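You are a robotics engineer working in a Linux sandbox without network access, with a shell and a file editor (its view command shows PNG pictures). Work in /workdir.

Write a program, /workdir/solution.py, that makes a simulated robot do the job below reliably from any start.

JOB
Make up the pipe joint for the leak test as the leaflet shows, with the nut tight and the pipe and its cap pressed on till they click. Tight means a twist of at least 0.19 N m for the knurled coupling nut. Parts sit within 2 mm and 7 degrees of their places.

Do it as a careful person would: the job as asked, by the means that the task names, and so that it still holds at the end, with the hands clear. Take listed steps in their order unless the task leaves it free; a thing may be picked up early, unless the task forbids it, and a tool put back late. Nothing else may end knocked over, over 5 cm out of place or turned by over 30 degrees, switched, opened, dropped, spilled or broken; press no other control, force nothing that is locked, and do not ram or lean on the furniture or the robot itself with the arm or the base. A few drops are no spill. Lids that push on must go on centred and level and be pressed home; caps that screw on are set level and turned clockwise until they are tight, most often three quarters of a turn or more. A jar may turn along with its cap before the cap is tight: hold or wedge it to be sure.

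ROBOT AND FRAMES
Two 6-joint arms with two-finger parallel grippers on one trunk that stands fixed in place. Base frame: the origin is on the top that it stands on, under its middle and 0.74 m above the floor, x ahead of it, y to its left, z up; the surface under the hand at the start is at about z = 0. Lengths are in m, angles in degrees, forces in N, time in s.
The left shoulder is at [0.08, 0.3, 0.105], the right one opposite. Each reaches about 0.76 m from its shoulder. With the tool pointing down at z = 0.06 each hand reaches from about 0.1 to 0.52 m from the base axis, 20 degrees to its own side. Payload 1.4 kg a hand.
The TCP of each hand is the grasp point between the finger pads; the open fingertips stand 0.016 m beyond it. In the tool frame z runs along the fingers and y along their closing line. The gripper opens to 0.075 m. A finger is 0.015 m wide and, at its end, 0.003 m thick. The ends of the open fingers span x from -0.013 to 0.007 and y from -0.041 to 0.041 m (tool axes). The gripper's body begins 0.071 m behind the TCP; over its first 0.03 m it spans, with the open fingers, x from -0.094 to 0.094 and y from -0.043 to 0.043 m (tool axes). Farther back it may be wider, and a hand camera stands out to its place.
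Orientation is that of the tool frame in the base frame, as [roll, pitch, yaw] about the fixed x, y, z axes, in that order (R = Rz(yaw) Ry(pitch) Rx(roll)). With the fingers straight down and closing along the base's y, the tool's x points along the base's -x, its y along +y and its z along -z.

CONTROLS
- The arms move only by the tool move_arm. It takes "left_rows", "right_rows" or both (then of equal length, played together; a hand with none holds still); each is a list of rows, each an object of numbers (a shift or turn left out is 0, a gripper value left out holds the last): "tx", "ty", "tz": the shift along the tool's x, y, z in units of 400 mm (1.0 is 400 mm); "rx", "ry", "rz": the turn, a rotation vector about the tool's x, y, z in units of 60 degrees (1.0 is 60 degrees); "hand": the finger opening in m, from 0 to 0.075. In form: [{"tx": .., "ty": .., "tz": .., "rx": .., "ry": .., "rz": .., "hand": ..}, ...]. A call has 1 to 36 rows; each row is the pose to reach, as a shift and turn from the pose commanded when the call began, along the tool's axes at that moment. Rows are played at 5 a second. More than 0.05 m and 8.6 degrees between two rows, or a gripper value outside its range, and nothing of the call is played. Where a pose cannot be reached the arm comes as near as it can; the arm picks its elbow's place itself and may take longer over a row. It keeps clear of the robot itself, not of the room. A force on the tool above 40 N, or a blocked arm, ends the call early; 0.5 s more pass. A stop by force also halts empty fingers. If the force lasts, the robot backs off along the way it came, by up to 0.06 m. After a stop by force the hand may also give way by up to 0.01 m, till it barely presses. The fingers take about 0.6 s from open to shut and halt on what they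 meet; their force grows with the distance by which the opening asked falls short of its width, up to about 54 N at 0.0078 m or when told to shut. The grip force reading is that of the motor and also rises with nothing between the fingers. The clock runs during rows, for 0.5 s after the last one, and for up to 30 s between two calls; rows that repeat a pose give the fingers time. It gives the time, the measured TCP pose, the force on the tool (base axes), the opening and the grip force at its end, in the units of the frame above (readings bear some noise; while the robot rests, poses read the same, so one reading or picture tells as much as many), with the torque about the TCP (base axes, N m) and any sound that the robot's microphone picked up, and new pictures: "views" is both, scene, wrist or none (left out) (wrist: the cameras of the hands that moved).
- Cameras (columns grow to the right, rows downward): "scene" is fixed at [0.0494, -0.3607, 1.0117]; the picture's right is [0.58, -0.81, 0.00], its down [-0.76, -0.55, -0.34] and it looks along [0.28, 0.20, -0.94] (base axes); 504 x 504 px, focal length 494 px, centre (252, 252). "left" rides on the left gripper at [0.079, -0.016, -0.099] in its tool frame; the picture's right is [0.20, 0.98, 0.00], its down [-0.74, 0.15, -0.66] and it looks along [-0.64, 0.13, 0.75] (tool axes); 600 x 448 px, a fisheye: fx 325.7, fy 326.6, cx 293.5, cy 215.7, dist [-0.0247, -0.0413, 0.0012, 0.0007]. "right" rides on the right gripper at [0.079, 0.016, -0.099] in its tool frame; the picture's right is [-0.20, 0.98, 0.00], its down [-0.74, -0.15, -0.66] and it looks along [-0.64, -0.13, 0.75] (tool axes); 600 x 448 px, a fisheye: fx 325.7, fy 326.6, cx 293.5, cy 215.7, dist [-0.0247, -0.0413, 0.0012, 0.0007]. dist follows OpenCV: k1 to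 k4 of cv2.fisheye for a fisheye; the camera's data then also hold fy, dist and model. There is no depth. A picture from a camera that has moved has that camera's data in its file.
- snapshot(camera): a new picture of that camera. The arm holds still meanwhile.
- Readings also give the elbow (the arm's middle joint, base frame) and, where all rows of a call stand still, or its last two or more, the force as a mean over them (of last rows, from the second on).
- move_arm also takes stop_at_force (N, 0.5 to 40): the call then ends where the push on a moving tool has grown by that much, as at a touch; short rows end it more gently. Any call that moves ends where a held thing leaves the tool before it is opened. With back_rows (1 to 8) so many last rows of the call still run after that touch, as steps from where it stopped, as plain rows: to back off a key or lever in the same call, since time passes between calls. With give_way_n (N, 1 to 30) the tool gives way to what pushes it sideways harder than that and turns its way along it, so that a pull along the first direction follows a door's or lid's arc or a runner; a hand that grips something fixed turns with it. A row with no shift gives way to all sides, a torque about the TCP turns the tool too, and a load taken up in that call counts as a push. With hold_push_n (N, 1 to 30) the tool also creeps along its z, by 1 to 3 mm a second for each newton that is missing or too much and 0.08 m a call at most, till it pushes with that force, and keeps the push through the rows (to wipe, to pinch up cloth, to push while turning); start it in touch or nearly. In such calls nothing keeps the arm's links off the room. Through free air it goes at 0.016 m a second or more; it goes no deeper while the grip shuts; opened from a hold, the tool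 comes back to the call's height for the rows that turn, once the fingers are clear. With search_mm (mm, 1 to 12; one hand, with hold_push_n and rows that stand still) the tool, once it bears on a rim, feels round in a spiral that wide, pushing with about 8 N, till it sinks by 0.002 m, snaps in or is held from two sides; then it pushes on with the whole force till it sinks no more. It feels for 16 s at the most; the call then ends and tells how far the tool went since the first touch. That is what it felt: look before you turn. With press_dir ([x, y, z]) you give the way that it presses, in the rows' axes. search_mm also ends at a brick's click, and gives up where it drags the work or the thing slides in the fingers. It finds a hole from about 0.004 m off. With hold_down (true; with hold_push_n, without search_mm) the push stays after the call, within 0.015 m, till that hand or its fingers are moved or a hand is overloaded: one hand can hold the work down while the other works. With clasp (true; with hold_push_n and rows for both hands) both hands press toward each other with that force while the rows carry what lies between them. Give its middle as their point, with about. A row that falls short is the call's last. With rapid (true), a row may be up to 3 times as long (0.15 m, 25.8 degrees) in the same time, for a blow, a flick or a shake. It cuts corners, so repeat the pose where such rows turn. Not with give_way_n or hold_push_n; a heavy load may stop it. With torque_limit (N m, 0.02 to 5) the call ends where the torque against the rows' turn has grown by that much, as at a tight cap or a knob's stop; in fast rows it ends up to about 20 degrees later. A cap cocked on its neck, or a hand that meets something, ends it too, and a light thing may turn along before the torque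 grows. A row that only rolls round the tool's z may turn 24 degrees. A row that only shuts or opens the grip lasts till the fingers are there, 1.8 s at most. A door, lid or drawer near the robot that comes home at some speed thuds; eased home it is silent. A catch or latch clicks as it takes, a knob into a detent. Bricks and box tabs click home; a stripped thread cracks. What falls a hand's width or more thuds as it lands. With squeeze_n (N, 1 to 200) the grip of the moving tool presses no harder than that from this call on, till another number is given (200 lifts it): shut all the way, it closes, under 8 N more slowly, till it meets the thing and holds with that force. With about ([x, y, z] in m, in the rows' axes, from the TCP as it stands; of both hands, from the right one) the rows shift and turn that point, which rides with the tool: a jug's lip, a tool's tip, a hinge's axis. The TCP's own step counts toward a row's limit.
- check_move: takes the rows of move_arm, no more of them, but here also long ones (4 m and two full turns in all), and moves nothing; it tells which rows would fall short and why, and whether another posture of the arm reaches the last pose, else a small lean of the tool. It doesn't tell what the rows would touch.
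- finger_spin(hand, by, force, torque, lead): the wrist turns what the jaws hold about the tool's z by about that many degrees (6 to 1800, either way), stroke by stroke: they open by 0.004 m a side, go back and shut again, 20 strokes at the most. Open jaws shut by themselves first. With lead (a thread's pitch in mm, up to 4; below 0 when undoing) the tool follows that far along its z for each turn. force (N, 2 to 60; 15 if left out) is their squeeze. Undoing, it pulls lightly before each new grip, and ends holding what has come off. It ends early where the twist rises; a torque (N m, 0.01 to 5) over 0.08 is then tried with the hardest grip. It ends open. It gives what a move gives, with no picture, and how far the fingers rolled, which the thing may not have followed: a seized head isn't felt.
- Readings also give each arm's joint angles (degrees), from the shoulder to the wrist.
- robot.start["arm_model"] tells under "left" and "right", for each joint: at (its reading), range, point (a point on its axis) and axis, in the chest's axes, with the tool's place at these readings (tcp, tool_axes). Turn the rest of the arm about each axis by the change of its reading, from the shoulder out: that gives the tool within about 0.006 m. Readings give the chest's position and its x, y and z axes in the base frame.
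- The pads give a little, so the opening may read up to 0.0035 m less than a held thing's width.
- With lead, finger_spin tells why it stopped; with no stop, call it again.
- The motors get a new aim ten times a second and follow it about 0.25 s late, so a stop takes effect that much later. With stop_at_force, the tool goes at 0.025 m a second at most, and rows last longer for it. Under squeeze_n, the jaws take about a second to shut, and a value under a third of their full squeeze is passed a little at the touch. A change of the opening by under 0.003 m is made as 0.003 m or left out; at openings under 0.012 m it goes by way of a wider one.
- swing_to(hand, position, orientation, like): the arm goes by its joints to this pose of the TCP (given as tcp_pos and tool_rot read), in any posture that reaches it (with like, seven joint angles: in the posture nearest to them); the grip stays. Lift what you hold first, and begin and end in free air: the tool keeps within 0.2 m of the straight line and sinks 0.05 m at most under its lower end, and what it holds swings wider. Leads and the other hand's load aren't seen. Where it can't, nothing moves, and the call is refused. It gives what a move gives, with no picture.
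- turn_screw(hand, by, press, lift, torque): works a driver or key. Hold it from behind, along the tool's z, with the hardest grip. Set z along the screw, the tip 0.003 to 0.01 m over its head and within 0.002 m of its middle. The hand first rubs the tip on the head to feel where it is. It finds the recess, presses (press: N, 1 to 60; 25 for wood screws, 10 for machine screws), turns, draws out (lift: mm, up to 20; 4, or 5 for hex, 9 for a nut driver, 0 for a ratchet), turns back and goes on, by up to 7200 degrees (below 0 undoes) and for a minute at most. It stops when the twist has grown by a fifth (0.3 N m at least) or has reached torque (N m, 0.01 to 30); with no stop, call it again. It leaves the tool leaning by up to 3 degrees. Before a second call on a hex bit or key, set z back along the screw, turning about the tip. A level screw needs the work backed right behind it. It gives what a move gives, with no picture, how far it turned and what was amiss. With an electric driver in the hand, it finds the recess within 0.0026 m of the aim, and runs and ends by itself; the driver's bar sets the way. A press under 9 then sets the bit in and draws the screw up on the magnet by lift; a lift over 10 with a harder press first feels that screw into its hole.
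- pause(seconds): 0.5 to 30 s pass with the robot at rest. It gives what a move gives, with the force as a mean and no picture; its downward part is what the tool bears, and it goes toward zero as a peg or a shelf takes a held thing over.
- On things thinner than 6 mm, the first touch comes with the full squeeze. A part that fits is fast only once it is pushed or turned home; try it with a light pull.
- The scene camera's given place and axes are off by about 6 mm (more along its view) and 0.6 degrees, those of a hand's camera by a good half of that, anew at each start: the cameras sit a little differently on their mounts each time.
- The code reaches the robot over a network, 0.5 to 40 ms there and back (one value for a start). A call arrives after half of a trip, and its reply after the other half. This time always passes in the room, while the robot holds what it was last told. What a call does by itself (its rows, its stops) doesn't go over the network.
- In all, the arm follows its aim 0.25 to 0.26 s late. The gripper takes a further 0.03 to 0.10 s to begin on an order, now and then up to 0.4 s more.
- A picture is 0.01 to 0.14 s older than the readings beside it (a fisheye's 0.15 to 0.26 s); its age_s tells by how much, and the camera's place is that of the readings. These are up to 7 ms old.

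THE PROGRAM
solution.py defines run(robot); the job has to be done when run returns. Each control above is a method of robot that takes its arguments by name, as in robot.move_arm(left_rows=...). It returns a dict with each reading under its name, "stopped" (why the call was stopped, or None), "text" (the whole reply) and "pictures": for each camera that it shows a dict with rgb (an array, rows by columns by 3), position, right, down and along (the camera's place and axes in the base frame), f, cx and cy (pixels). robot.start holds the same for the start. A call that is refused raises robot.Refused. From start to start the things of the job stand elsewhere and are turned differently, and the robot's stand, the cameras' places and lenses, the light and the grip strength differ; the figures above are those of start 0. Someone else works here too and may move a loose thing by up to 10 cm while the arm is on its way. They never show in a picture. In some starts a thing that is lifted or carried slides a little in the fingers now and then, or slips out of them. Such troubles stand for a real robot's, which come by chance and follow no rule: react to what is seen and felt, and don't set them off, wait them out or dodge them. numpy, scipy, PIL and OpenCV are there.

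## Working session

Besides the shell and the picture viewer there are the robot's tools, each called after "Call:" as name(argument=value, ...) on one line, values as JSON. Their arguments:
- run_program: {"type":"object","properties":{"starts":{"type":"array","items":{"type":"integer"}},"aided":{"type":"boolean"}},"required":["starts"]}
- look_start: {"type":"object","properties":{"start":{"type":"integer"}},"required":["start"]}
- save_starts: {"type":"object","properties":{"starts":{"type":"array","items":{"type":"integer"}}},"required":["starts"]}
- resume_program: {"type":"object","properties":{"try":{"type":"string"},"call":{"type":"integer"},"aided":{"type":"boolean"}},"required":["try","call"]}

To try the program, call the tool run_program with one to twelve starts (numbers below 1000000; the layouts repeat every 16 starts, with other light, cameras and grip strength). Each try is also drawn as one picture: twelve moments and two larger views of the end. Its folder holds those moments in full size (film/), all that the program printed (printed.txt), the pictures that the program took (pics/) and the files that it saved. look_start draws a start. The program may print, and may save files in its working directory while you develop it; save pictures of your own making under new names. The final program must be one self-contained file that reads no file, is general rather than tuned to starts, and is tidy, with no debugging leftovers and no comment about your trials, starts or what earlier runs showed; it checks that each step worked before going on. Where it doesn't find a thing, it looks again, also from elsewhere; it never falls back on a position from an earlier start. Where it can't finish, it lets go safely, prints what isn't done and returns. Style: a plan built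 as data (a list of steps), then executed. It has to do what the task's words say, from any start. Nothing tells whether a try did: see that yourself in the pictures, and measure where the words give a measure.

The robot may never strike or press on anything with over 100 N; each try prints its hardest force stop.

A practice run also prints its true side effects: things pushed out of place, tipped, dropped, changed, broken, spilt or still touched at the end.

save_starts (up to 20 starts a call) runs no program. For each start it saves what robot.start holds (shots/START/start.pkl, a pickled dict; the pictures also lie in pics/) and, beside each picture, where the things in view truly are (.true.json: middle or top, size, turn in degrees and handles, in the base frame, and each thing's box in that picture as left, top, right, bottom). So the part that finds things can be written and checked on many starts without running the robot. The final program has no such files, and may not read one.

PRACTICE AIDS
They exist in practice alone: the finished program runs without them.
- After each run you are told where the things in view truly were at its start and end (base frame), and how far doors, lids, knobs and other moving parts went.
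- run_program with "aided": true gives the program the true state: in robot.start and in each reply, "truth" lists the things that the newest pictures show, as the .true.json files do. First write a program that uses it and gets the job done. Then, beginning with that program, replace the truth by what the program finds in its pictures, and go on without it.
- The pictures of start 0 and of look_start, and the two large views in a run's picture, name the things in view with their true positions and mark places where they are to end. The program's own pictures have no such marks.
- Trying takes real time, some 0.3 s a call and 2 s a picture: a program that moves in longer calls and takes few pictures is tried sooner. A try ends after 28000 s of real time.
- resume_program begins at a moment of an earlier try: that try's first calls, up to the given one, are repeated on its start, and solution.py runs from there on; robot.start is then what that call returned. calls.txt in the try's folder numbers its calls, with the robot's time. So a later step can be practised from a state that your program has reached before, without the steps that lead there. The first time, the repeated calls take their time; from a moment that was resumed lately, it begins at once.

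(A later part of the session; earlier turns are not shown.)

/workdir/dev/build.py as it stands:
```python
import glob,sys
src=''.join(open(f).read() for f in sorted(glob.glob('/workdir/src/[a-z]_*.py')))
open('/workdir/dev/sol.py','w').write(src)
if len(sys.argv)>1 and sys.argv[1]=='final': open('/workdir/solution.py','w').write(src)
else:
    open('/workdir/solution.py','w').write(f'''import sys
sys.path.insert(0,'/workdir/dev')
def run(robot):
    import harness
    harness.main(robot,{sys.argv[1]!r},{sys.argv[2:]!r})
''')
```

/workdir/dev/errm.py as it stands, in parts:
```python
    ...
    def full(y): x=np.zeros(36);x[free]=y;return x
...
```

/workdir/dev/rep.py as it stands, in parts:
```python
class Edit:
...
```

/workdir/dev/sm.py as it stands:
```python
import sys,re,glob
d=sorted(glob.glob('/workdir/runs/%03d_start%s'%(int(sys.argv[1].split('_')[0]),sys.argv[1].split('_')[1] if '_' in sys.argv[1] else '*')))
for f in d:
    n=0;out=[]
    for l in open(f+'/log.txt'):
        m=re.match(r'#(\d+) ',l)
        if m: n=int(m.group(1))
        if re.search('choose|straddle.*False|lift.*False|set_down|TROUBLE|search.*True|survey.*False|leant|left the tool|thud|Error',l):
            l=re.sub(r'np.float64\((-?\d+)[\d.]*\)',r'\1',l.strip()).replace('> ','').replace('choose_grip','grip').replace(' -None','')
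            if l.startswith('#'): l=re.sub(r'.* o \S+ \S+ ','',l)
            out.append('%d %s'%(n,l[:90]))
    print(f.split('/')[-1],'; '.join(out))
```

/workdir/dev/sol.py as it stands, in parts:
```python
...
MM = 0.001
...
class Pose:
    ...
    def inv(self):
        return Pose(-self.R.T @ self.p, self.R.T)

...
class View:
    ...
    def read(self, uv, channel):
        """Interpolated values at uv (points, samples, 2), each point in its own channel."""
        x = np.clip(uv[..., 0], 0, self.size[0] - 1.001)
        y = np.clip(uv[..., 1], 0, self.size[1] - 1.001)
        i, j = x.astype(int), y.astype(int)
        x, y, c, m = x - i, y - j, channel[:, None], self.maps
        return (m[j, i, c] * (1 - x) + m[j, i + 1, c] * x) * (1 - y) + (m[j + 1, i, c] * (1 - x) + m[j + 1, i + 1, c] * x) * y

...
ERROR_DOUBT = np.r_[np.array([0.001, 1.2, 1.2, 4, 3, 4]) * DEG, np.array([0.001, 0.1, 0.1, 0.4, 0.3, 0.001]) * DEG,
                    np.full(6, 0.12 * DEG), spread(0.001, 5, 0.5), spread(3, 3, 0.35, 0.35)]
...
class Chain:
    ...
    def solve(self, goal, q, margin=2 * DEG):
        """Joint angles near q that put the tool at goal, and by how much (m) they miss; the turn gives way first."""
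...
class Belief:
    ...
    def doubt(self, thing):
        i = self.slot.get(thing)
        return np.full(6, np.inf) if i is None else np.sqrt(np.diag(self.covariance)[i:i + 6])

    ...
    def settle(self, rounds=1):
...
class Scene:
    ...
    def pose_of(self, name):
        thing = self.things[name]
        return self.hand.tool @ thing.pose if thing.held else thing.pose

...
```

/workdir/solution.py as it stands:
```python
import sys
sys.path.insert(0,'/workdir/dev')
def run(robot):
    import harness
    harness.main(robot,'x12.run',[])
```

```bash
cd /workdir/src; cat h_joint.py
```

```text
# ---------------------------------------------------------------- making up the joint

class Seat:
    """How a part goes on. Heights are those of its foot over the table (mm), forces are in N.

    It enters at mouth, leaves the fingers at release and ends at home. A tight fit needs force from the start;
    no push is harder than most. The fingertips, opened by tips, can push on its face (mm over its foot).
    """

    def __init__(self, mouth, release, home, face, tips, force=0, most=26, clicks=False, covers=None):
        self.mouth, self.release, self.home, self.face, self.tips = np.array([mouth, release, home, face, tips]) * MM
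        self.force, self.most, self.clicks, self.covers = force, most, clicks, covers


SEATS = {
    "pipe": Seat(85, 42, 40, face=120, tips=21, most=4, clicks=True),
    "thrust ring": Seat(159, 87, 75, face=12, tips=27.5, force=10, most=18),
    "grip ring": Seat(160, 92, 87, face=13, tips=27.5, most=12),
    "nut": Seat(160, 76, 76, face=42, tips=29, most=8, covers="grip ring"),
    "liner": Seat(160, 144, 136.5, face=27, tips=17, force=10),
    "cap": Seat(162, 140, 138, face=34, tips=20, most=4, clicks=True, covers="liner"),
}
SEAL_ON_RIM, NUT_DOWN = 0.1587, 0.067
# The twist on the nut as the motors read it (N m); that includes the joints' friction.
TIGHT = 0.45
# Where a part is tried against its mouth: outward from the arm's base, and to the left.
PECKS = np.array([(0, 0), (0, 0), (0.9, 0), (-0.9, 0), (0, 0.8), (0, -0.8), (1.8, 0), (-1.8, 0), (0.9, 0.8),
                  (-0.9, -0.8), (0.9, -0.8), (-0.9, 0.8)]) * MM


class Job(Picker):
    def __init__(self, robot):
        super().__init__(robot)
        self.heights = {}  # how high the parts that are on the joint stand

    # ---- steering along the joint's axis

    @property
    def axis(self):
        """The foot of the joint's axis: that of the pipe, once it is in."""
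        if "pipe" in self.done:
            return self.scene["pipe"].pose @ Pose(-SEATS["pipe"].home * UP)
        return self.scene["stand"].pose

    @property
    def steered(self):
        """In the tool frame: the foot of the held part, or else the point between the fingertips."""
        return self.scene[self.held].pose if self.held else Pose([0.004, 0, TIP], facing(0, 15).T)

    def aim(self, height, offset=(0, 0)):
        """The tool's pose that puts the steered point at that height, square to the axis."""
        local, base = self.steered, self.axis
        heading = self.hand.heading_of(base.p)
        R = facing(heading, self.held_tilt if self.held else 15)
        R = aligning(R @ local.axis, base.axis) @ R
        return Pose(base(height * UP) + turn(heading * DEG * UP) @ [*offset, 0] - R @ local.p, R)

    def upright(self, height, tilt=0):
        """The tool's pose with the TCP at that height on the axis."""
        return Pose(self.axis(height * UP), facing(self.hand.heading_of(self.axis.p), tilt))

    def on_axis(self, point):
        """Where a point is against the axis: outward from the arm's base, to the left, and up."""
        base = self.axis
        height = (point - base.p) @ base.axis
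        return turn(-self.hand.heading_of(base.p) * DEG * UP) @ (point - base(height * UP)) + height * UP

    @property
    def place(self):
        return self.on_axis(self.hand.tool(self.steered.p))

    def bring(self, height, offset=(0, 0), **options):
        """Eases the steered point to a place on the axis, and returns where it has got to."""
        self.hand.ease(self.aim(height, offset), steady=self.steered.p, **options)
        self.scene.look()
        if self.held and self.held != "seal" and not self.hand.holds(PARTS[self.held].width):
            raise Trouble(f"the {self.held} slipped out")
        return self.place

    def hover(self, height, offset=(0, 0), within=0.5 * MM):
        """Like bring, but tries again, a little less particular each time, till the place is hit."""
        lag = self.hand.lag
        for ease in (1, 1, 1.3, 1.6, 2, 2.4, 2.8):
            if np.linalg.norm((self.bring(height, offset) - [*offset, height]) * [1, 1, 0.25]) < ease * within:
                return
        self.hand.lag = lag

    # ---- setting on

    def check_held(self):
        if not self.look_at_held():
            raise Trouble(f"the {self.held} slipped out")
        part = PARTS[self.held]
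        if not 0 < self.held_tilt < 50 or self.held != "seal" and self.steered(part.height * UP)[2] < part.depth - 6 * MM:
            self.set_down()
            raise Trouble("the part has shifted too far in the fingers")

    def fetch(self, name, height):
        """Picks a part up and carries it to that height over the joint."""
        if self.held not in (None, name):
            self.set_down()
        if not self.held:
            self.pick(name)
        self.hand.sounds = ""
        for _ in range(3):
            self.travel(self.aim(height))
            self.check_held()
            if np.linalg.norm(self.place - height * UP) < 0.01:
                break
        if self.scene["pipe" if "pipe" in self.done else "stand"].match < 0.2:
            self.done.remove("stand")
            raise Trouble("the stand is not where it was")

    def thread(self):
        """Feels the held part into its mouth."""
        seat = SEATS[self.held]
        for count, offset in enumerate(PECKS):
            if count % 3 == 1:
                self.hand.move(self.aim(seat.mouth + 0.012), step=0.005)
                self.check_held()
            self.hover(seat.mouth + 0.003, offset)
            place = self.bring(seat.mouth - 0.006, offset, step=0.0015, free=False)
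            if place[2] > seat.mouth - 0.003 and seat.force:
                place = self.bring(seat.mouth - 0.006, offset, step=0.0015, free=False, force=14)
            if place[2] < seat.mouth - 0.003:
                return
        raise Trouble(f"the {self.held} would not go on")

    def slide(self, floor, force, most):
        """Pushes down to that height with as much force as it takes, up to most; returns the height reached."""
        height = self.place[2]
        while height > floor + MM and force <= most:
            goal = max(floor, height - 0.016)
            height, before = self.bring(goal, shake=2.5, free=False, force=force)[2], height
            force = force + 4 if before - height < (before - goal) / 2 else max(0.0, min(force + 2, self.hand.force[2]))
        return self.bring(height, free=False)[2]

    def press(self):
        """Presses the held part down ever harder, till it clicks."""
        hand, rest = self.hand, self.hand.read
        for force in (3, 6, 10, 15, 20, 25, 30, 34):
            pressing = hand.loaded(rest, force)
            hand.play(between(hand.command, pressing, 0.003, 1 * DEG) + [pressing])
            rest = Pose(np.r_[rest.p[:2], hand.read.p[2]], rest.R)
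            if hand.clicked:
                break
        hand.play(between(hand.command, rest, 0.005, 2 * DEG))

    def set_on(self, name):
        """Takes a part that is threaded on down to its seat, or near it, and lets it go."""
        seat = SEATS[name]
        self.heights[name] = self.place[2]
        self.scene.drop(seat.covers)
        self.heights[name] = self.slide(seat.release, seat.force, seat.most)
        if seat.clicks:
            self.press()
        self.let_go()
        if seat.force:
            self.tamp(name)

    def tamp(self, name):
        """Pushes a part that is on the joint home with the fingertips."""
        seat = SEATS[name]
        self.hover(self.heights[name] + seat.face + 0.005, within=0.8 * MM)
        self.hand.grip(seat.tips)
        self.bring(self.heights[name] + seat.face - 0.002, step=0.002, free=False)
        height = self.slide(seat.home + seat.face, 8, 26 if seat.force else seat.most)
        if seat.clicks:
            self.press()
        self.hand.move(self.aim(height + 0.006), step=0.003)
        self.hand.grip(0.05)
        self.heights[name] = height - seat.face

    # ---- checking

    def view_joint(self, height):
        self.look_from(self.beside(self.scene["stand"].pose.p, 0.03, height, 15))

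    def measure(self, name, low, high):
        """Looks for a part on the axis between two heights; returns how high it stands, or None."""
        scene, base = self.scene, self.scene["stand"].pose
        scene.drop(name)
        self.heights.pop(name, None)
        self.view_joint(max(0.2, high + SHAPES[name].height + 0.025))
        others = scene.stand_ins()
        fits = [Thing(name, base @ Pose(height * UP), spread(0.3, 3, 0.5)) for height in np.arange(low, high, 0.003)]
        for fit in fits:
            scene.view.refine(fit, (4, 3, 2), others)
        best = max(fits, key=lambda fit: fit.match * fit.support)
        if best.match > 0.45:
            thing = scene.put(name, Thing(name, base @ Pose(base.inv()(best.pose.p) * UP), spread(0.3, 1.5, 0.4)))
            scene.refit((3, 2, 2))
            self.heights[name] = base.inv()(thing.pose.p)[2]
        return self.heights.get(name)

    def confirm(self, name, home):
        height = self.measure(name, home, home + 0.016)
        if height is None or abs(height - home) > 2.5 * MM:
            raise Trouble(f"the {name} is not in its place")

    def push_again(self, name):
        """If an earlier try left the part on the joint, pushes it home and says so."""
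        seat = SEATS[name]
        if not self.held and name in self.left_at and name not in self.heights:
            self.measure(name, seat.home, seat.mouth)
        if name not in self.heights:
            return False
        self.travel(self.aim(self.heights[name] + seat.face + 0.015))
        self.tamp(name)
        return True

    def sees_seal_on_rim(self):
        """Whether the seal lies on the pipe's rim or hangs cocked around it."""
        scene = self.scene
        scene.drop("seal")
        self.view_joint(0.2)
        middle, others = self.axis((SEAL_ON_RIM + 0.003) * UP), scene.stand_ins()
        poses = [self.axis @ Pose(SEAL_ON_RIM * UP)]
        poses += [(hinge(middle, lean) @ poses[0]).shifted(-0.003 * UP) for lean in circle(22 * DEG, 0, 12)]
        fits = [Thing("seal", pose, spread(2, 0.6 if pose is poses[0] else 2, 5)) for pose in poses]
        for fit in fits:
            scene.view.refine(fit, (8, 5, 3, 2, 2), others)
        best = max(fits, key=lambda fit: fit.match * fit.support * (1.15 if fit is fits[0] else 1))
        if best.match > 0.45 and np.linalg.norm((best.pose(0.003 * UP) - middle)[:2]) < 0.006:
            scene.put("seal", best)
        return "seal" in scene

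    # ---- the steps

    def find_stand(self, name):
        hand, scene = self.hand, self.scene
        if not self.held:
            scene.look()
            hand.move(hand.tool.shifted(0.06 * UP), opening=WIDE)
        for n in [name, *self.done]:
            scene.drop(n)
        for lookout in LOOKOUTS[name]:
            self.look_from(self.lookout(*lookout))
            if scene.find(name):
                if "pipe" in self.done:
                    scene.put("pipe", Thing("pipe", scene[name].pose @ Pose(SEATS["pipe"].home * UP), spread(3, 0.5, 0.4)))
                for view in ((0.03, 0.16, 10), (0.02, 0.15, 28), (0.02, 0.15, 15, 35)):
                    self.look_from(self.beside(scene[name].pose.p, *view))
                if scene.sees(name):
                    return
        raise Trouble("the stand was not found")

    def fit(self, name):
        seat = SEATS[name]
        if not self.push_again(name):
            self.fetch(name, seat.mouth + 0.015)
            self.thread()
            self.set_on(name)
        if seat.clicks and not self.hand.clicked:
            raise Trouble(f"the {name} did not click")
        self.confirm(name, seat.home)

    def lay_seal(self, name):
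        if not self.held and name in self.left_at and self.sees_seal_on_rim():
            return
        self.fetch(name, PIPE_TOP + 0.015)
        self.hover(PIPE_TOP + 0.002)
        self.bring(SEAL_ON_RIM - 0.3 * MM, step=0.0015, free=False)
        self.let_go()
        if not self.sees_seal_on_rim():
            raise Trouble("the seal did not stay on the pipe")

    def push_over_rim(self, offset):
        """With the held thrust ring, pushes the seal over the pipe's rim and follows it onto the pipe."""
        for force in (20, 24, 27, 30):
            self.hover(PIPE_TOP + 0.0055, offset)
            height = self.bring(PIPE_TOP + 0.001, offset / 2, shake=2.5, free=False, force=force)[2]
            if height < PIPE_TOP - 0.007:
                return
            self.hand.move(self.aim(PIPE_TOP + 0.005), self.aim(PIPE_TOP + 0.02), step=0.005)
            self.check_held()
            self.hover(PIPE_TOP + 0.0055)
            if self.bring(PIPE_TOP - 0.003, step=0.0015, free=False)[2] < PIPE_TOP + 0.001:
                break
            offset = offset / 2
        self.thread()

    def drive_seal(self, name):
        """Pushes the seal onto the pipe with the thrust ring, and both down into the socket."""
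        if not self.push_again(name):
            offset = np.zeros(2)
            if "seal" in self.scene:
                offset = self.on_axis(self.grip_point("seal"))[:2] * 0.7
            self.fetch(name, PIPE_TOP + 0.02)
            self.scene.drop("seal")
            self.push_over_rim(offset)
            self.set_on(name)
        if abs(self.heights[name] - SEATS[name].home) > 0.004:
            raise Trouble("the seal and the thrust ring did not go home")

    def roll(self, middle, angle, push=0.0):
        """Rolls the tool to an angle from its middle pose, bearing down a little; returns the angle read."""
        hand = self.hand
        start = rotvec((middle.inv() @ hand.command).R)[2] / DEG
        angles = np.linspace(start, angle, int(abs(angle - start) / 8) + 2)[1:]
        hand.play([middle @ Pose(push * UP, turn(a * DEG * UP)) for a in np.r_[angles, angle]])
        return rotvec((middle.inv() @ hand.read).R)[2] / DEG

    def tighten(self, _):
        """Turns the nut clockwise, stroke by stroke, till the twist has risen."""
        hand = self.hand
        hand.move(self.upright(0.185, 12), self.upright(0.13, 5), self.upright(0.107), step=0.015, opening=WIDE)
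        self.scene.look()
        hand.ease(self.upright(0.107))
        middle, stiff, tight = hand.command, 0, False
        for _ in range(12):
            hand.grip(0.066, rows=2)
            aim = angle = self.roll(middle, -80)
            hand.grip(0, rows=3)
            while aim < 75 and not tight:
                aim += 4 if hand.torque[2] > 0.14 or stiff else 20
                angle = self.roll(middle, aim, 0.004)
                stiff += hand.torque[2] > 0.3
                tight = hand.torque[2] >= TIGHT or stiff >= 7
            if tight:
                break
        self.roll(middle, angle)
        hand.grip(WIDE)
        self.roll(middle, 0)
        hand.move(self.upright(0.13, 5), self.upright(0.185, 12), step=0.015)
        if not tight:
            raise Trouble("the nut did not come tight")
        self.confirm("nut", NUT_DOWN)

    def retire(self, _=None):
        """Takes the hand away, empty."""
        if self.held:
            self.set_down()
        self.travel(*self.raised([self.lookout(-22, 0.24, 0.23, 15)]))

    def recover(self):
        """After a trouble: leaves a part that is on the joint there, and gives up one that has gone."""
        if self.held and (self.held in self.heights or not self.look_at_held()):
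            self.let_go()
        if not self.held:
            self.hand.grip(WIDE)


# ---------------------------------------------------------------- the plan

Step = namedtuple("Step", "name action text")
PLAN = [
    Step("stand", Job.find_stand, "find the stand"),
    Step("pipe", Job.fit, "press the pipe into the socket till it clicks"),
    Step("seal", Job.lay_seal, "lay the seal on the pipe"),
    Step("thrust ring", Job.drive_seal, "push the seal home with the thrust ring"),
    Step("grip ring", Job.fit, "put the grip ring on"),
    Step("nut", Job.fit, "set the nut on"),
    Step("tight nut", Job.tighten, "screw the nut tight"),
    Step("liner", Job.fit, "push the liner into the pipe"),
    Step("cap", Job.fit, "press the cap on till it clicks"),
    Step("hand", Job.retire, "take the hand away"),
]
TRIES = 4


def execute(job, plan):
    """Does the first step that is not done, again and again; returns the steps that are left."""
    failures = Counter()
    while True:
        left = [step for step in plan if step.name not in job.done]
        if not left or failures[left[0].name] == TRIES:
            return left
        step = left[0]
        try:
            step.action(job, step.name)
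            job.done.append(step.name)
        except (Trouble, job.hand.robot.Refused) as trouble:
            print(f"Trouble with the step '{step.text}': {trouble}.")
            failures[step.name] += 1
            job.recover()


def run(robot):
    job = Job(robot)
    left = execute(job, PLAN)
    if left:
        job.retire()
        print("Not done: " + "; ".join(step.text for step in left) + ".")
    else:
        print("The joint is made up: pipe and cap have clicked, and the nut is tight.")
```

```bash
cd /workdir/dev; cat rep.py; grep -n "pose_of\|\.doubt(\|forget\|covariance\|set_profile" ../src/*.py *.py | grep -v "^sol" | head -40; sed -n 1,12p ../src/c_vision.py; which pyflakes flake8 pylint; python -c "import pyflakes" 
```

```text
class Edit:
    def __init__(s,name): s.p='/workdir/src/'+name+'.py';s.s=open(s.p).read()
    def __call__(s,a,b):
        assert s.s.count(a)==1,(s.s.count(a),a)
        s.s=s.s.replace(a,b);open(s.p,'w').write(s.s);return s
    def span(s,a,b,new):
        i=s.s.index(a);j=s.s.index(b,i);s.s=s.s[:i]+new+s.s[j:];open(s.p,'w').write(s.s);return s
../src/b_shapes.py:50:        self.set_profile(np.array([c[:2] for c in corners], float) * MM)
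../src/b_shapes.py:52:    def set_profile(self, rz):
../src/d_belief.py:97:        self.covariance, self.slot = np.diag(ERROR_DOUBT ** 2), {}
../src/d_belief.py:108:        return np.full(6, np.inf) if i is None else np.sqrt(np.diag(self.covariance)[i:i + 6])
../src/d_belief.py:167:            self.covariance = np.linalg.inv(H)
../src/d_belief.py:168:            step = self.covariance @ g
../src/d_belief.py:203:    def forget(self, thing):
../src/f_scene.py:45:    def pose_of(self, name):
bundle.py:83:            s.set_profile(rz0[k]+[g('mid'),g('z')]+a*[g('w'),g('h')])
bundle.py:84:        else: s.set_profile(rz0[k]+np.array([[val.get(('geo',k,j,c),0) for c in(0,1)] for j in range(len(s.rz))]))
j.py:19:            extra='HELD %s loc %s tilt %.1f foot %s %s'%(j.held,l(PARTS[j.held].height*UP)*1e3,angle_between(sc.pose_of(j.held).axis,UP),j.place*1e3,tt(j.held))
r1.py:16:    p=sc.pose_of(name);l=hand.tool.inv()@p;t=R.truth[j.SHORT.get(name,name)];h=t['size'][2]/2+(0.0005 if name=='seal' else 0)
r1.py:24:    feed(job,n);sc.look();show('seal');print(sc.belief.doubt(sc['seal'])*U)
r1.py:31:    feed(job,n);sc.look();show('thrust ring');print(sc.belief.doubt(sc['thrust ring'])*U)
t4.py:43:for n,e in zip(known,a@turn(th*UP)[:2,:2].T-b): print(n,e*1000,B.doubt(known[n])[:3]*1000)
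x1.py:29:    for n,t in sc.things.items(): say(n,t.pose.p*1e3,hand.belief.doubt(t)*U,truth(n))
x1.py:56:    hand.shift(0.05*UP,step=0.008,views='wrist');look(s,'lifted');say(truth('pipe'),sc.pose_of('pipe').p*1e3,sc['pipe'].pose.axis)
x1.py:62:        hand.move(p(z),step=0.004,views='wrist');look(s,str(z));say('   ',(sc['stand'].pose.inv()@sc.pose_of('pipe')).p*1e3,truth('pipe'))
x1.py:63:        if sc.pose_of('pipe').p[2]>z+0.008: break
x1.py:77:    look(s);say((sc['stand'].pose.inv()@sc.pose_of('pipe')).p*1e3,sc['pipe'].pose.axis)
x1.py:98:    hand.shift(0.03*UP,step=0.006,views='wrist');look(s,'lifted');say(truth('seal'),sc.pose_of('seal').p*1e3,sc['seal'].pose.axis)
x1.py:104:        hand.move(p(z),step=0.003,views='wrist');look(s,str(z));say('   ',(sc['pipe'].pose.inv()@sc.pose_of('seal')).p*1e3,truth('seal'))
x1.py:159:        hand.ease(hand.tool.shifted(dz*UP),step=0.002,views='wrist');look(s,'lifted');say(truth('seal'),sc.pose_of('seal').p*1e3,sc['seal'].pose.axis)
x1.py:166:        hand.ease(p(z),step=0.002,free=False,views='wrist');look(s,str(z));say('   ',(sc['pipe'].pose.inv()@sc.pose_of('seal')).p*1e3,truth('seal'))


# ---------------------------------------------------------------- pictures

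class Thing:
    """A shape at a pose: in the base frame, or in the tool frame while it is held.

    It was expected at its first pose, give or take doubt (six standard deviations, in the frame about).
    """

    def __init__(self, kind, pose, doubt=spread(0.001, 0.001, 0.001), held=False, about=None):
        self.kind, self.shape, self.held = kind, SHAPES[kind], heldwhich: no pyflakes in (/usr/local/sbin:/usr/local/bin:/usr/sbin:/usr/bin:/sbin:/bin)
which: no flake8 in (/usr/local/sbin:/usr/local/bin:/usr/sbin:/usr/bin:/sbin:/bin)
which: no pylint in (/usr/local/sbin:/usr/local/bin:/usr/sbin:/usr/bin:/sbin:/bin)
Traceback (most recent call last):
  File "<string>", line 1, in <module>
    import pyflakes
ModuleNotFoundError: No module named 'pyflakes'
```

```bash
cd /workdir/dev; cp -r ../src src65; python - <<'E'
from rep import Edit
Edit('b_shapes')('''        self.set_profile(np.array([c[:2] for c in corners], float) * MM)

    def set_profile(self, rz):
        self.rz = rz
''','''        self.rz = rz = np.array([c[:2] for c in corners], float) * MM
''')
e=Edit('d_belief')
e('''        self.shots, self.things = [], []
        self.covariance, self.slot = np.diag(ERROR_DOUBT ** 2), {}
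''','''        self.shots, self.things, self.slot = [], [], {}
''')
e('''    def doubt(self, thing):
        i = self.slot.get(thing)
        return np.full(6, np.inf) if i is None else np.sqrt(np.diag(self.covariance)[i:i + 6])

''','')
e('''            self.covariance = np.linalg.inv(H)
            step = self.covariance @ g
''','''            step = np.linalg.solve(H, g)
''')
e('''
    def forget(self, thing):
        if thing in self.things:
            self.things.remove(thing)
            self.settle()
''','')
Edit('f_scene')('''    def pose_of(self, name):
        thing = self.things[name]
        return self.hand.tool @ thing.pose if thing.held else thing.pose

''','')
E
sed -i 's/sc.pose_of(j.held).axis/(j.hand.tool@l).axis/' j.py
python build.py j.go 0 99
python - <<'E'
import ast,re
src=open('/workdir/dev/sol.py').read()
t=ast.parse(src)
names=[]
for n in ast.walk(t):
    if isinstance(n,(ast.FunctionDef,ast.ClassDef)): names.append(n.name)
    if isinstance(n,ast.Assign):
        for x in n.targets:
            for y in ast.walk(x):
                if isinstance(y,ast.Name): names.append(y.id)
                if isinstance(y,ast.Attribute): names.append(y.attr)
    if isinstance(n,(ast.Import,ast.ImportFrom)): names+= [a.asname or a.name for a in n.names]
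for n in sorted(set(names)):
    if len(re.findall(r'\b'+re.escape(n)+r'\b',src))<2: print('unused',n)
for i,l in enumerate(src.split('\n')):
    if len(l)>120: print(i+1,len(l))
E
```

```text
unused __call__
unused __contains__
unused __len__
unused __matmul__
375 122
460 126
557 126
645 122
801 121
864 127
866 123
1111 124
1132 128
1137 121
1142 121
1335 124
1339 124
1601 122
1748 123
```

Call:
run_program(starts=[73,74,75,76,77,78,79,80,81,82,83,84], aided=true)

```text
start 73: the program ran to its end; ended at 850 s after 556 calls; force stops 0; side effects: none; picture: runs/066_start73/film.png
truly, at the start (base frame, m): fitting stand middle [0.38, -0.2, 0.043], turned -90.0 degrees; rubber seal middle [0.35, 0.04, 0.023], turned -90.0 degrees; thrust ring middle [0.35, 0.12, 0.022], turned -90.0 degrees; grip ring middle [0.44, 0.04, 0.023], turned -90.0 degrees; pipe liner middle [0.44, 0.12, 0.022], turned -90.0 degrees; marked pipe middle [0.444, -0.514, 0.068], turned -88.0 degrees; knurled coupling nut middle [0.433, -0.436, 0.029], turned 16.0 degrees; push-on cap middle [0.388, -0.532, 0.031], turned 94.0 degrees; coupling board middle [0.393, -0.476, 0.014], turned -88.0 degrees; ring board middle [0.395, 0.08, 0.012], turned -90.0 degrees
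truly, at the end (base frame, m): fitting stand middle [0.38, -0.2, 0.043], turned -90.0 degrees; rubber seal middle [0.367, -0.2, 0.073], turned -122.0 degrees; thrust ring middle [0.368, -0.2, 0.081], turned -129.0 degrees; grip ring middle [0.367, -0.201, 0.094], turned -128.0 degrees; pipe liner middle [0.367, -0.2, 0.15], turned -121.0 degrees; marked pipe middle [0.367, -0.2, 0.1], turned -37.0 degrees; knurled coupling nut middle [0.367, -0.2, 0.088], turned 56.0 degrees; push-on cap middle [0.367, -0.2, 0.161], turned -180.0 degrees; ring board middle [0.395, 0.08, 0.012], turned -90.0 degrees; coupling board middle [0.393, -0.476, 0.014], turned -88.0 degrees; pipe joint leaflet middle [0.621, -0.234, 0.133], turned -93.0 degrees

start 74: the program ran to its end; ended at 1015 s after 655 calls; force stops 0; side effects: none; picture: runs/066_start74/film.png
truly, at the start (base frame, m): fitting stand middle [0.38, -0.2, 0.043], turned -90.0 degrees; rubber seal middle [0.35, 0.04, 0.023], turned -90.0 degrees; thrust ring middle [0.387, 0.127, 0.014], turned -35.0 degrees; grip ring middle [0.44, 0.04, 0.023], turned -90.0 degrees; pipe liner middle [0.44, 0.12, 0.022], turned -90.0 degrees; marked pipe middle [0.445, -0.52, 0.068], turned -90.0 degrees; knurled coupling nut middle [0.338, -0.498, 0.029], turned -12.0 degrees; push-on cap middle [0.445, -0.44, 0.031], turned -90.0 degrees; coupling board middle [0.395, -0.48, 0.014], turned -90.0 degrees; ring board middle [0.395, 0.08, 0.012], turned -90.0 degrees
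truly, at the end (base frame, m): fitting stand middle [0.38, -0.2, 0.043], turned -90.0 degrees; rubber seal middle [0.367, -0.2, 0.073], turned -122.0 degrees; thrust ring middle [0.367, -0.2, 0.081], turned -40.0 degrees; grip ring middle [0.367, -0.2, 0.093], turned -115.0 degrees; pipe liner middle [0.366, -0.2, 0.15], turned -122.0 degrees; marked pipe middle [0.367, -0.2, 0.1], turned -40.0 degrees; knurled coupling nut middle [0.367, -0.2, 0.088], turned 45.0 degrees; push-on cap middle [0.367, -0.2, 0.161], turned -49.0 degrees; ring board middle [0.395, 0.079, 0.012], turned -90.0 degrees; coupling board middle [0.395, -0.48, 0.014], turned -90.0 degrees; pipe joint leaflet middle [0.628, -0.161, 0.133], turned -90.0 degrees

start 75: the program ran to its end; ended at 773 s after 512 calls; force stops 0; side effects: none; picture: runs/066_start75/film.png
truly, at the start (base frame, m): fitting stand middle [0.38, -0.2, 0.043], turned -90.0 degrees; rubber seal middle [0.35, 0.04, 0.023], turned -90.0 degrees; thrust ring middle [0.35, 0.12, 0.022], turned -90.0 degrees; grip ring middle [0.44, 0.04, 0.023], turned -90.0 degrees; pipe liner middle [0.453, 0.136, 0.022], turned -65.0 degrees; marked pipe middle [0.425, -0.511, 0.068], turned -69.0 degrees; knurled coupling nut middle [0.359, -0.529, 0.029], turned 3.0 degrees; push-on cap middle [0.339, -0.44, 0.031], turned 56.0 degrees; coupling board middle [0.364, -0.491, 0.014], turned -69.0 degrees; ring board middle [0.395, 0.08, 0.012], turned -90.0 degrees
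truly, at the end (base frame, m): fitting stand middle [0.38, -0.2, 0.043], turned -90.0 degrees; rubber seal middle [0.367, -0.2, 0.073], turned -121.0 degrees; thrust ring middle [0.367, -0.2, 0.081], turned -126.0 degrees; grip ring middle [0.367, -0.2, 0.093], turned -116.0 degrees; pipe liner middle [0.367, -0.2, 0.15], turned -94.0 degrees; marked pipe middle [0.367, -0.2, 0.1], turned -24.0 degrees; knurled coupling nut middle [0.367, -0.2, 0.088], turned 57.0 degrees; push-on cap middle [0.367, -0.2, 0.161], turned 99.0 degrees; ring board middle [0.395, 0.08, 0.012], turned -90.0 degrees; coupling board middle [0.364, -0.491, 0.014], turned -70.0 degrees; pipe joint leaflet middle [0.607, -0.199, 0.133], turned -90.0 degrees

start 76: the program ran to its end; ended at 796 s after 540 calls; force stops 0; side effects: none; picture: runs/066_start76/film.png
truly, at the start (base frame, m): fitting stand middle [0.33, -0.2, 0.043], turned -90.0 degrees; rubber seal middle [0.3, 0.04, 0.023], turned -90.0 degrees; thrust ring middle [0.3, 0.12, 0.022], turned -90.0 degrees; grip ring middle [0.39, 0.04, 0.023], turned -90.0 degrees; pipe liner middle [0.39, 0.12, 0.022], turned -90.0 degrees; marked pipe middle [0.382, -0.51, 0.068], turned -92.0 degrees; knurled coupling nut middle [0.308, -0.523, 0.029], turned -128.0 degrees; push-on cap middle [0.385, -0.43, 0.031], turned -92.0 degrees; coupling board middle [0.334, -0.468, 0.014], turned -92.0 degrees; ring board middle [0.345, 0.08, 0.012], turned -90.0 degrees
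truly, at the end (base frame, m): fitting stand middle [0.33, -0.2, 0.043], turned -90.0 degrees; rubber seal middle [0.318, -0.2, 0.073], turned -125.0 degrees; thrust ring middle [0.317, -0.2, 0.081], turned -99.0 degrees; grip ring middle [0.317, -0.2, 0.093], turned -115.0 degrees; pipe liner middle [0.317, -0.2, 0.15], turned -122.0 degrees; marked pipe middle [0.317, -0.2, 0.1], turned -37.0 degrees; knurled coupling nut middle [0.317, -0.2, 0.088], turned -58.0 degrees; push-on cap middle [0.317, -0.2, 0.161], turned -48.0 degrees; coupling board middle [0.334, -0.467, 0.014], turned -92.0 degrees; ring board middle [0.345, 0.079, 0.012], turned -90.0 degrees; pipe joint leaflet middle [0.571, -0.25, 0.133], turned -86.0 degrees

start 77: the program ran to its end; ended at 914 s after 606 calls; force stops 0; side effects: none; picture: runs/066_start77/film.png
truly, at the start (base frame, m): fitting stand middle [0.38, -0.2, 0.043], turned -90.0 degrees; rubber seal middle [0.349, 0.051, 0.023], turned -89.0 degrees; thrust ring middle [0.347, 0.131, 0.022], turned -89.0 degrees; grip ring middle [0.439, 0.054, 0.023], turned -89.0 degrees; pipe liner middle [0.437, 0.134, 0.022], turned -89.0 degrees; marked pipe middle [0.433, -0.526, 0.068], turned -98.0 degrees; knurled coupling nut middle [0.337, -0.531, 0.029], turned -157.0 degrees; push-on cap middle [0.444, -0.446, 0.031], turned -98.0 degrees; coupling board middle [0.389, -0.479, 0.014], turned -98.0 degrees; ring board middle [0.393, 0.093, 0.012], turned -89.0 degrees
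truly, at the end (base frame, m): fitting stand middle [0.38, -0.2, 0.043], turned -90.0 degrees; rubber seal middle [0.367, -0.201, 0.073], turned -85.0 degrees; thrust ring middle [0.367, -0.2, 0.081], turned -91.0 degrees; grip ring middle [0.367, -0.2, 0.093], turned -115.0 degrees; pipe liner middle [0.367, -0.2, 0.15], turned -120.0 degrees; marked pipe middle [0.367, -0.2, 0.1], turned -47.0 degrees; knurled coupling nut middle [0.367, -0.2, 0.088], turned -99.0 degrees; push-on cap middle [0.367, -0.2, 0.161], turned -58.0 degrees; ring board middle [0.392, 0.092, 0.012], turned -89.0 degrees; coupling board middle [0.389, -0.479, 0.014], turned -98.0 degrees; pipe joint leaflet middle [0.635, -0.186, 0.133], turned -90.0 degrees

start 78: the program ran to its end; ended at 827 s after 554 calls; force stops 0; side effects: none; picture: runs/066_start78/film.png
truly, at the start (base frame, m): fitting stand middle [0.38, -0.2, 0.043], turned -90.0 degrees; rubber seal middle [0.35, 0.04, 0.023], turned -90.0 degrees; thrust ring middle [0.35, 0.12, 0.022], turned -90.0 degrees; grip ring middle [0.44, 0.04, 0.023], turned -90.0 degrees; pipe liner middle [0.426, 0.103, 0.022], turned 140.0 degrees; marked pipe middle [0.433, -0.533, 0.068], turned -100.0 degrees; knurled coupling nut middle [0.353, -0.535, 0.029], turned 63.0 degrees; push-on cap middle [0.446, -0.454, 0.031], turned -100.0 degrees; coupling board middle [0.39, -0.485, 0.014], turned -100.0 degrees; ring board middle [0.395, 0.08, 0.012], turned -90.0 degrees
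truly, at the end (base frame, m): fitting stand middle [0.38, -0.2, 0.043], turned -90.0 degrees; rubber seal middle [0.367, -0.2, 0.073], turned -122.0 degrees; thrust ring middle [0.367, -0.2, 0.081], turned -128.0 degrees; grip ring middle [0.366, -0.2, 0.094], turned -116.0 degrees; pipe liner middle [0.367, -0.2, 0.15], turned 110.0 degrees; marked pipe middle [0.367, -0.2, 0.1], turned -47.0 degrees; knurled coupling nut middle [0.367, -0.2, 0.088], turned 121.0 degrees; push-on cap middle [0.367, -0.2, 0.161], turned -57.0 degrees; ring board middle [0.395, 0.08, 0.012], turned -90.0 degrees; coupling board middle [0.39, -0.485, 0.014], turned -100.0 degrees; pipe joint leaflet middle [0.626, -0.231, 0.133], turned -87.0 degrees

start 79: the program ran to its end; ended at 791 s after 517 calls; force stops 0; side effects: none; picture: runs/066_start79/film.png
truly, at the start (base frame, m): fitting stand middle [0.38, -0.2, 0.043], turned -90.0 degrees; rubber seal middle [0.35, 0.04, 0.023], turned -90.0 degrees; thrust ring middle [0.35, 0.12, 0.022], turned -90.0 degrees; grip ring middle [0.44, 0.04, 0.023], turned -90.0 degrees; pipe liner middle [0.441, 0.096, 0.022], turned -143.0 degrees; marked pipe middle [0.438, -0.502, 0.068], turned -99.0 degrees; knurled coupling nut middle [0.339, -0.47, 0.029], turned 84.0 degrees; push-on cap middle [0.451, -0.423, 0.031], turned -99.0 degrees; coupling board middle [0.395, -0.455, 0.014], turned -99.0 degrees; ring board middle [0.395, 0.08, 0.012], turned -90.0 degrees; pipe joint leaflet middle [0.619, -0.184, 0.133], turned -89.0 degrees
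truly, at the end (base frame, m): fitting stand middle [0.38, -0.2, 0.043], turned -90.0 degrees; rubber seal middle [0.367, -0.2, 0.073], turned -121.0 degrees; thrust ring middle [0.367, -0.2, 0.081], turned -127.0 degrees; grip ring middle [0.367, -0.2, 0.094], turned -124.0 degrees; pipe liner middle [0.367, -0.2, 0.15], turned -173.0 degrees; marked pipe middle [0.367, -0.2, 0.1], turned -55.0 degrees; knurled coupling nut middle [0.367, -0.2, 0.088], turned 133.0 degrees; push-on cap middle [0.367, -0.2, 0.161], turned -64.0 degrees; ring board middle [0.395, 0.08, 0.012], turned -90.0 degrees; coupling board middle [0.395, -0.455, 0.014], turned -99.0 degrees; pipe joint leaflet middle [0.619, -0.184, 0.133], turned -89.0 degrees

start 80: the program ran to its end; ended at 977 s after 640 calls; force stops 0; side effects: none; picture: runs/066_start80/film.png
truly, at the start (base frame, m): fitting stand middle [0.38, -0.2, 0.043], turned -90.0 degrees; rubber seal middle [0.35, 0.04, 0.023], turned -90.0 degrees; thrust ring middle [0.382, 0.107, 0.014], turned 161.0 degrees; grip ring middle [0.44, 0.04, 0.023], turned -90.0 degrees; pipe liner middle [0.44, 0.12, 0.022], turned -90.0 degrees; marked pipe middle [0.434, -0.521, 0.068], turned -91.0 degrees; knurled coupling nut middle [0.346, -0.444, 0.029], turned -91.0 degrees; push-on cap middle [0.436, -0.44, 0.031], turned -91.0 degrees; coupling board middle [0.385, -0.48, 0.014], turned -91.0 degrees; pipe joint leaflet middle [0.62, -0.204, 0.133], turned -92.0 degrees; ring board middle [0.395, 0.08, 0.012], turned -90.0 degrees
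truly, at the end (base frame, m): fitting stand middle [0.38, -0.2, 0.043], turned -90.0 degrees; rubber seal middle [0.368, -0.2, 0.073], turned -161.0 degrees; thrust ring middle [0.367, -0.2, 0.081], turned 155.0 degrees; grip ring middle [0.367, -0.2, 0.093], turned -112.0 degrees; pipe liner middle [0.367, -0.2, 0.15], turned -151.0 degrees; marked pipe middle [0.367, -0.2, 0.1], turned -41.0 degrees; knurled coupling nut middle [0.367, -0.2, 0.088], turned -45.0 degrees; push-on cap middle [0.367, -0.2, 0.161], turned -54.0 degrees; ring board middle [0.395, 0.079, 0.012], turned -90.0 degrees; coupling board middle [0.385, -0.48, 0.014], turned -91.0 degrees; pipe joint leaflet middle [0.62, -0.204, 0.133], turned -92.0 degrees
Trouble with the step 'push the liner into the pipe': the liner slipped out.

start 81: the program ran to its end; ended at 825 s after 547 calls; force stops 0; side effects: none; picture: runs/066_start81/film.png
truly, at the start (base frame, m): fitting stand middle [0.38, -0.2, 0.043], turned -90.0 degrees; rubber seal middle [0.35, 0.04, 0.023], turned -90.0 degrees; thrust ring middle [0.35, 0.12, 0.022], turned -90.0 degrees; grip ring middle [0.44, 0.04, 0.023], turned -90.0 degrees; pipe liner middle [0.407, 0.112, 0.022], turned -146.0 degrees; marked pipe middle [0.424, -0.535, 0.068], turned -95.0 degrees; knurled coupling nut middle [0.342, -0.452, 0.029], turned -95.0 degrees; push-on cap middle [0.345, -0.526, 0.031], turned 75.0 degrees; coupling board middle [0.378, -0.491, 0.014], turned -95.0 degrees; ring board middle [0.395, 0.08, 0.012], turned -90.0 degrees
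truly, at the end (base frame, m): fitting stand middle [0.38, -0.2, 0.043], turned -90.0 degrees; rubber seal middle [0.367, -0.201, 0.073], turned -133.0 degrees; thrust ring middle [0.367, -0.2, 0.082], turned -139.0 degrees; grip ring middle [0.367, -0.2, 0.094], turned 146.0 degrees; pipe liner middle [0.367, -0.2, 0.15], turned 177.0 degrees; marked pipe middle [0.367, -0.2, 0.1], turned -44.0 degrees; knurled coupling nut middle [0.367, -0.2, 0.088], turned -46.0 degrees; push-on cap middle [0.367, -0.2, 0.161], turned 136.0 degrees; ring board middle [0.395, 0.08, 0.012], turned -90.0 degrees; coupling board middle [0.378, -0.491, 0.014], turned -95.0 degrees; pipe joint leaflet middle [0.614, -0.18, 0.133], turned -89.0 degrees

start 82: the program ran to its end; ended at 816 s after 539 calls; force stops 0; side effects: none; picture: runs/066_start82/film.png
truly, at the start (base frame, m): fitting stand middle [0.38, -0.2, 0.043], turned -90.0 degrees; rubber seal middle [0.35, 0.04, 0.023], turned -90.0 degrees; thrust ring middle [0.35, 0.12, 0.022], turned -90.0 degrees; grip ring middle [0.44, 0.04, 0.023], turned -90.0 degrees; pipe liner middle [0.402, 0.117, 0.022], turned -114.0 degrees; marked pipe middle [0.449, -0.509, 0.068], turned -89.0 degrees; knurled coupling nut middle [0.358, -0.436, 0.029], turned -89.0 degrees; push-on cap middle [0.37, -0.517, 0.031], turned 31.0 degrees; coupling board middle [0.399, -0.47, 0.014], turned -89.0 degrees; ring board middle [0.395, 0.08, 0.012], turned -90.0 degrees
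truly, at the end (base frame, m): fitting stand middle [0.38, -0.2, 0.043], turned -90.0 degrees; rubber seal middle [0.367, -0.2, 0.073], turned -122.0 degrees; thrust ring middle [0.367, -0.2, 0.081], turned -122.0 degrees; grip ring middle [0.367, -0.2, 0.093], turned -116.0 degrees; pipe liner middle [0.367, -0.2, 0.15], turned -138.0 degrees; marked pipe middle [0.367, -0.2, 0.1], turned -43.0 degrees; knurled coupling nut middle [0.367, -0.2, 0.088], turned -47.0 degrees; push-on cap middle [0.367, -0.2, 0.161], turned 84.0 degrees; ring board middle [0.395, 0.08, 0.012], turned -90.0 degrees; coupling board middle [0.399, -0.47, 0.014], turned -89.0 degrees; pipe joint leaflet middle [0.626, -0.212, 0.133], turned -91.0 degrees

start 83: the program ran to its end; ended at 800 s after 538 calls; force stops 0; side effects: none; picture: runs/066_start83/film.png
truly, at the start (base frame, m): fitting stand middle [0.28, -0.2, 0.043], turned -90.0 degrees; rubber seal middle [0.25, 0.04, 0.023], turned -90.0 degrees; thrust ring middle [0.25, 0.12, 0.022], turned -90.0 degrees; grip ring middle [0.34, 0.04, 0.023], turned -90.0 degrees; pipe liner middle [0.302, 0.126, 0.022], turned -116.0 degrees; marked pipe middle [0.337, -0.523, 0.068], turned -100.0 degrees; knurled coupling nut middle [0.281, -0.529, 0.029], turned -103.0 degrees; push-on cap middle [0.352, -0.444, 0.031], turned -100.0 degrees; coupling board middle [0.295, -0.474, 0.014], turned -100.0 degrees; ring board middle [0.295, 0.08, 0.012], turned -90.0 degrees
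truly, at the end (base frame, m): fitting stand middle [0.28, -0.2, 0.043], turned -90.0 degrees; thrust ring middle [0.267, -0.2, 0.081], turned -114.0 degrees; grip ring middle [0.268, -0.2, 0.093], turned -114.0 degrees; pipe liner middle [0.267, -0.2, 0.15], turned -130.0 degrees; marked pipe middle [0.267, -0.2, 0.1], turned -33.0 degrees; knurled coupling nut middle [0.267, -0.2, 0.088], turned -43.0 degrees; push-on cap middle [0.267, -0.2, 0.161], turned -47.0 degrees; coupling board middle [0.295, -0.474, 0.014], turned -100.0 degrees; ring board middle [0.295, 0.08, 0.012], turned -90.0 degrees; pipe joint leaflet middle [0.529, -0.193, 0.133], turned -88.0 degrees

start 84: the program ran to its end; ended at 810 s after 541 calls; force stops 0; side effects: none; picture: runs/066_start84/film.png
truly, at the start (base frame, m): fitting stand middle [0.38, -0.2, 0.043], turned -90.0 degrees; rubber seal middle [0.35, 0.04, 0.023], turned -90.0 degrees; thrust ring middle [0.35, 0.12, 0.022], turned -90.0 degrees; grip ring middle [0.44, 0.04, 0.023], turned -90.0 degrees; pipe liner middle [0.399, 0.136, 0.022], turned 95.0 degrees; marked pipe middle [0.443, -0.52, 0.068], turned -96.0 degrees; knurled coupling nut middle [0.342, -0.499, 0.029], turned -146.0 degrees; push-on cap middle [0.44, -0.47, 0.031], turned -95.0 degrees; coupling board middle [0.397, -0.475, 0.014], turned -96.0 degrees; ring board middle [0.395, 0.08, 0.012], turned -90.0 degrees
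truly, at the end (base frame, m): fitting stand middle [0.38, -0.2, 0.043], turned -90.0 degrees; rubber seal middle [0.367, -0.2, 0.073], turned -119.0 degrees; thrust ring middle [0.367, -0.2, 0.081], turned -126.0 degrees; grip ring middle [0.367, -0.201, 0.093], turned -116.0 degrees; pipe liner middle [0.367, -0.2, 0.15], turned 61.0 degrees; marked pipe middle [0.367, -0.2, 0.1], turned -49.0 degrees; knurled coupling nut middle [0.367, -0.2, 0.088], turned -94.0 degrees; push-on cap middle [0.367, -0.2, 0.161], turned -54.0 degrees; ring board middle [0.395, 0.08, 0.012], turned -90.0 degrees; coupling board middle [0.397, -0.475, 0.014], turned -96.0 degrees; pipe joint leaflet middle [0.621, -0.15, 0.133], turned -87.0 degrees
```

```bash
cd /workdir/dev; python sm.py 066; cat ev.py | head -40; python ev.py 066
```

```text
066_start73 21 grip pipe -(0, 15); 76 grip seal -(0, 15); 112 grip thrust ring -(0, 20); 232 grip grip ring -(0, 20); 287 grip nut -(0, 15); 421 grip liner -(0, 35); 500 grip cap -(0, 15); 503 straddle cap 0 15 -False; 512 grip cap -(-30, 15)
066_start74 21 grip pipe -(0, 15); 80 grip seal -(0, 15); 125 grip thrust ring -(-30, 25); 313 grip grip ring -(0, 20); 387 grip nut -(0, 15); 535 grip liner -(0, 35); 614 grip cap -(0, 15)
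066_start75 21 grip pipe -(0, 15); 79 grip seal -(0, 15); 112 grip thrust ring -(0, 25); 197 grip grip ring -(0, 25); 247 grip nut -(0, 15); 390 grip liner -(0, 40); 466 grip cap -(0, 15)
066_start76 45 grip pipe -(0, 15); 105 grip seal -(0, 15); 147 grip thrust ring -(0, 15); 157 straddle thrust ring 0 15 -False; 166 grip thrust ring -(-30, 15); 225 grip grip ring -(0, 15); 285 grip nut -(0, 15); 420 grip liner -(0, 25); 501 grip cap -(0, 15)
066_start77 21 grip pipe -(0, 15); 78 grip seal -(0, 15); 104 lift seal -False; 113 grip seal -(30, 15); 132 lift seal -False; 141 grip seal -(-30, 15); 175 grip thrust ring -(0, 25); 181 straddle thrust ring 0 25 -False; 190 grip thrust ring -(30, 25); 193 straddle thrust ring 30 25 -False; 203 grip thrust ring -(-30, 25); 288 grip grip ring -(0, 25); 339 grip nut -(0, 15); 483 grip liner -(0, 35); 564 grip cap -(0, 15)
066_start78 21 grip pipe -(0, 15); 77 grip seal -(0, 15); 113 grip thrust ring -(0, 20); 214 grip grip ring -(0, 20); 280 grip nut -(0, 15); 430 grip liner -(0, 30); 505 grip cap -(0, 15)
066_start79 21 grip pipe -(0, 15); 81 grip seal -(0, 15); 93 stopped in row 3 (right hand): the held thing left the tool; the commanded pose is now the; 117 grip thrust ring -(0, 25); 200 grip grip ring -(0, 25); 265 grip nut -(0, 15); 400 grip liner -(0, 30); 472 grip cap -(0, 15)
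066_start80 22 grip pipe -(0, 15); 73 grip seal -(0, 15); 93 lift seal -False; 102 grip seal -(30, 15); 138 grip thrust ring -(-60, 35); 147 straddle thrust ring -60 35 -False; 156 grip thrust ring -(-30, 25); 278 grip grip ring -(0, 20); 334 grip nut -(0, 15); 477 grip liner -(0, 35); 497 stopped in row 5 (right hand): the held thing left the tool; the commanded pose is now the; 499 TROUBLE the liner slipped out; 512 search liner -True; 512 grip liner -(30, 30); 596 grip cap -(0, 15)
066_start81 21 grip pipe -(0, 15); 71 grip seal -(0, 15); 114 grip thrust ring -(0, 20); 241 grip grip ring -(0, 20); 295 grip nut -(0, 15); 432 grip liner -(0, 25); 498 grip cap -(0, 15)
066_start82 21 grip pipe -(0, 20); 83 grip seal -(0, 15); 116 grip thrust ring -(0, 25); 226 grip grip ring -(0, 25); 273 grip nut -(0, 15); 417 grip liner -(0, 30); 499 grip cap -(0, 15)
066_start83 21 grip pipe -(0, 15); 78 grip seal -(0, 15); 117 grip thrust ring -(-15, 15); 221 grip grip ring -(0, 15); 283 grip nut -(0, 15); 422 grip liner -(-15, 20); 493 grip cap -(0, 15)
066_start84 21 grip pipe -(0, 20); 83 grip seal -(0, 15); 125 grip thrust ring -(0, 25); 226 grip grip ring -(0, 25); 283 grip nut -(0, 15); 416 grip liner -(0, 35); 495 grip cap -(0, 15)
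"""events in aided runs: jumps of things not held, slides in the fingers"""
import pickle,numpy as np,sys,glob
from scipy.spatial.transform import Rotation as Ro
np.set_printoptions(precision=1,suppress=True,linewidth=200)
for f in sorted(glob.glob('/workdir/runs/%03d_*/log.pkl'%int(sys.argv[1]))):
    print(f.split('/')[-2])
    st,log=pickle.load(open(f,'rb'))
    last={t['name']:(np.array(t['centre']),0) for t in st['truth']};grip=-1
    for n,name,kw,r in log:
        if r.get('right_gripper_force',0)>0.4 and r.get('right_opening',1)<0.07: grip=n
        if r.get('stopped'): print('  ',n,'STOP',r['stopped'][:90])
        if 'thud' in r.get('text',''): print('  ',n,[l for l in r['text'].split('\n') if 'thud' in l])
        for t in r.get('truth',[]) or []:
            c=np.array(t['centre'])
            if t['name'] in last:
                c0,n0=last[t['name']]
                if np.linalg.norm((c-c0)[:2])>0.004 and c0[2]<0.075 and c[2]<0.075 and abs(c[2]-c0[2])<0.012 and (grip<n0 or np.linalg.norm((c-np.array(r.get('right_tcp_pos',c+1)))[:2])>0.04): print('  ',n0,n,t['name'],c0*1e3,c*1e3,'tilt',t['tilt'])
            last[t['name']]=(c,n)
066_start73
   500 501 push-on cap [ 388. -532.   31.] [ 400. -504.   31.] tilt 0
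066_start74
066_start75
066_start76
066_start77
066_start78
066_start79
   93 STOP stopped in row 3 (right hand): the held thing left the tool; the commanded pose is now the
066_start80
   497 STOP stopped in row 5 (right hand): the held thing left the tool; the commanded pose is now the
066_start81
066_start82
066_start83
066_start84
```

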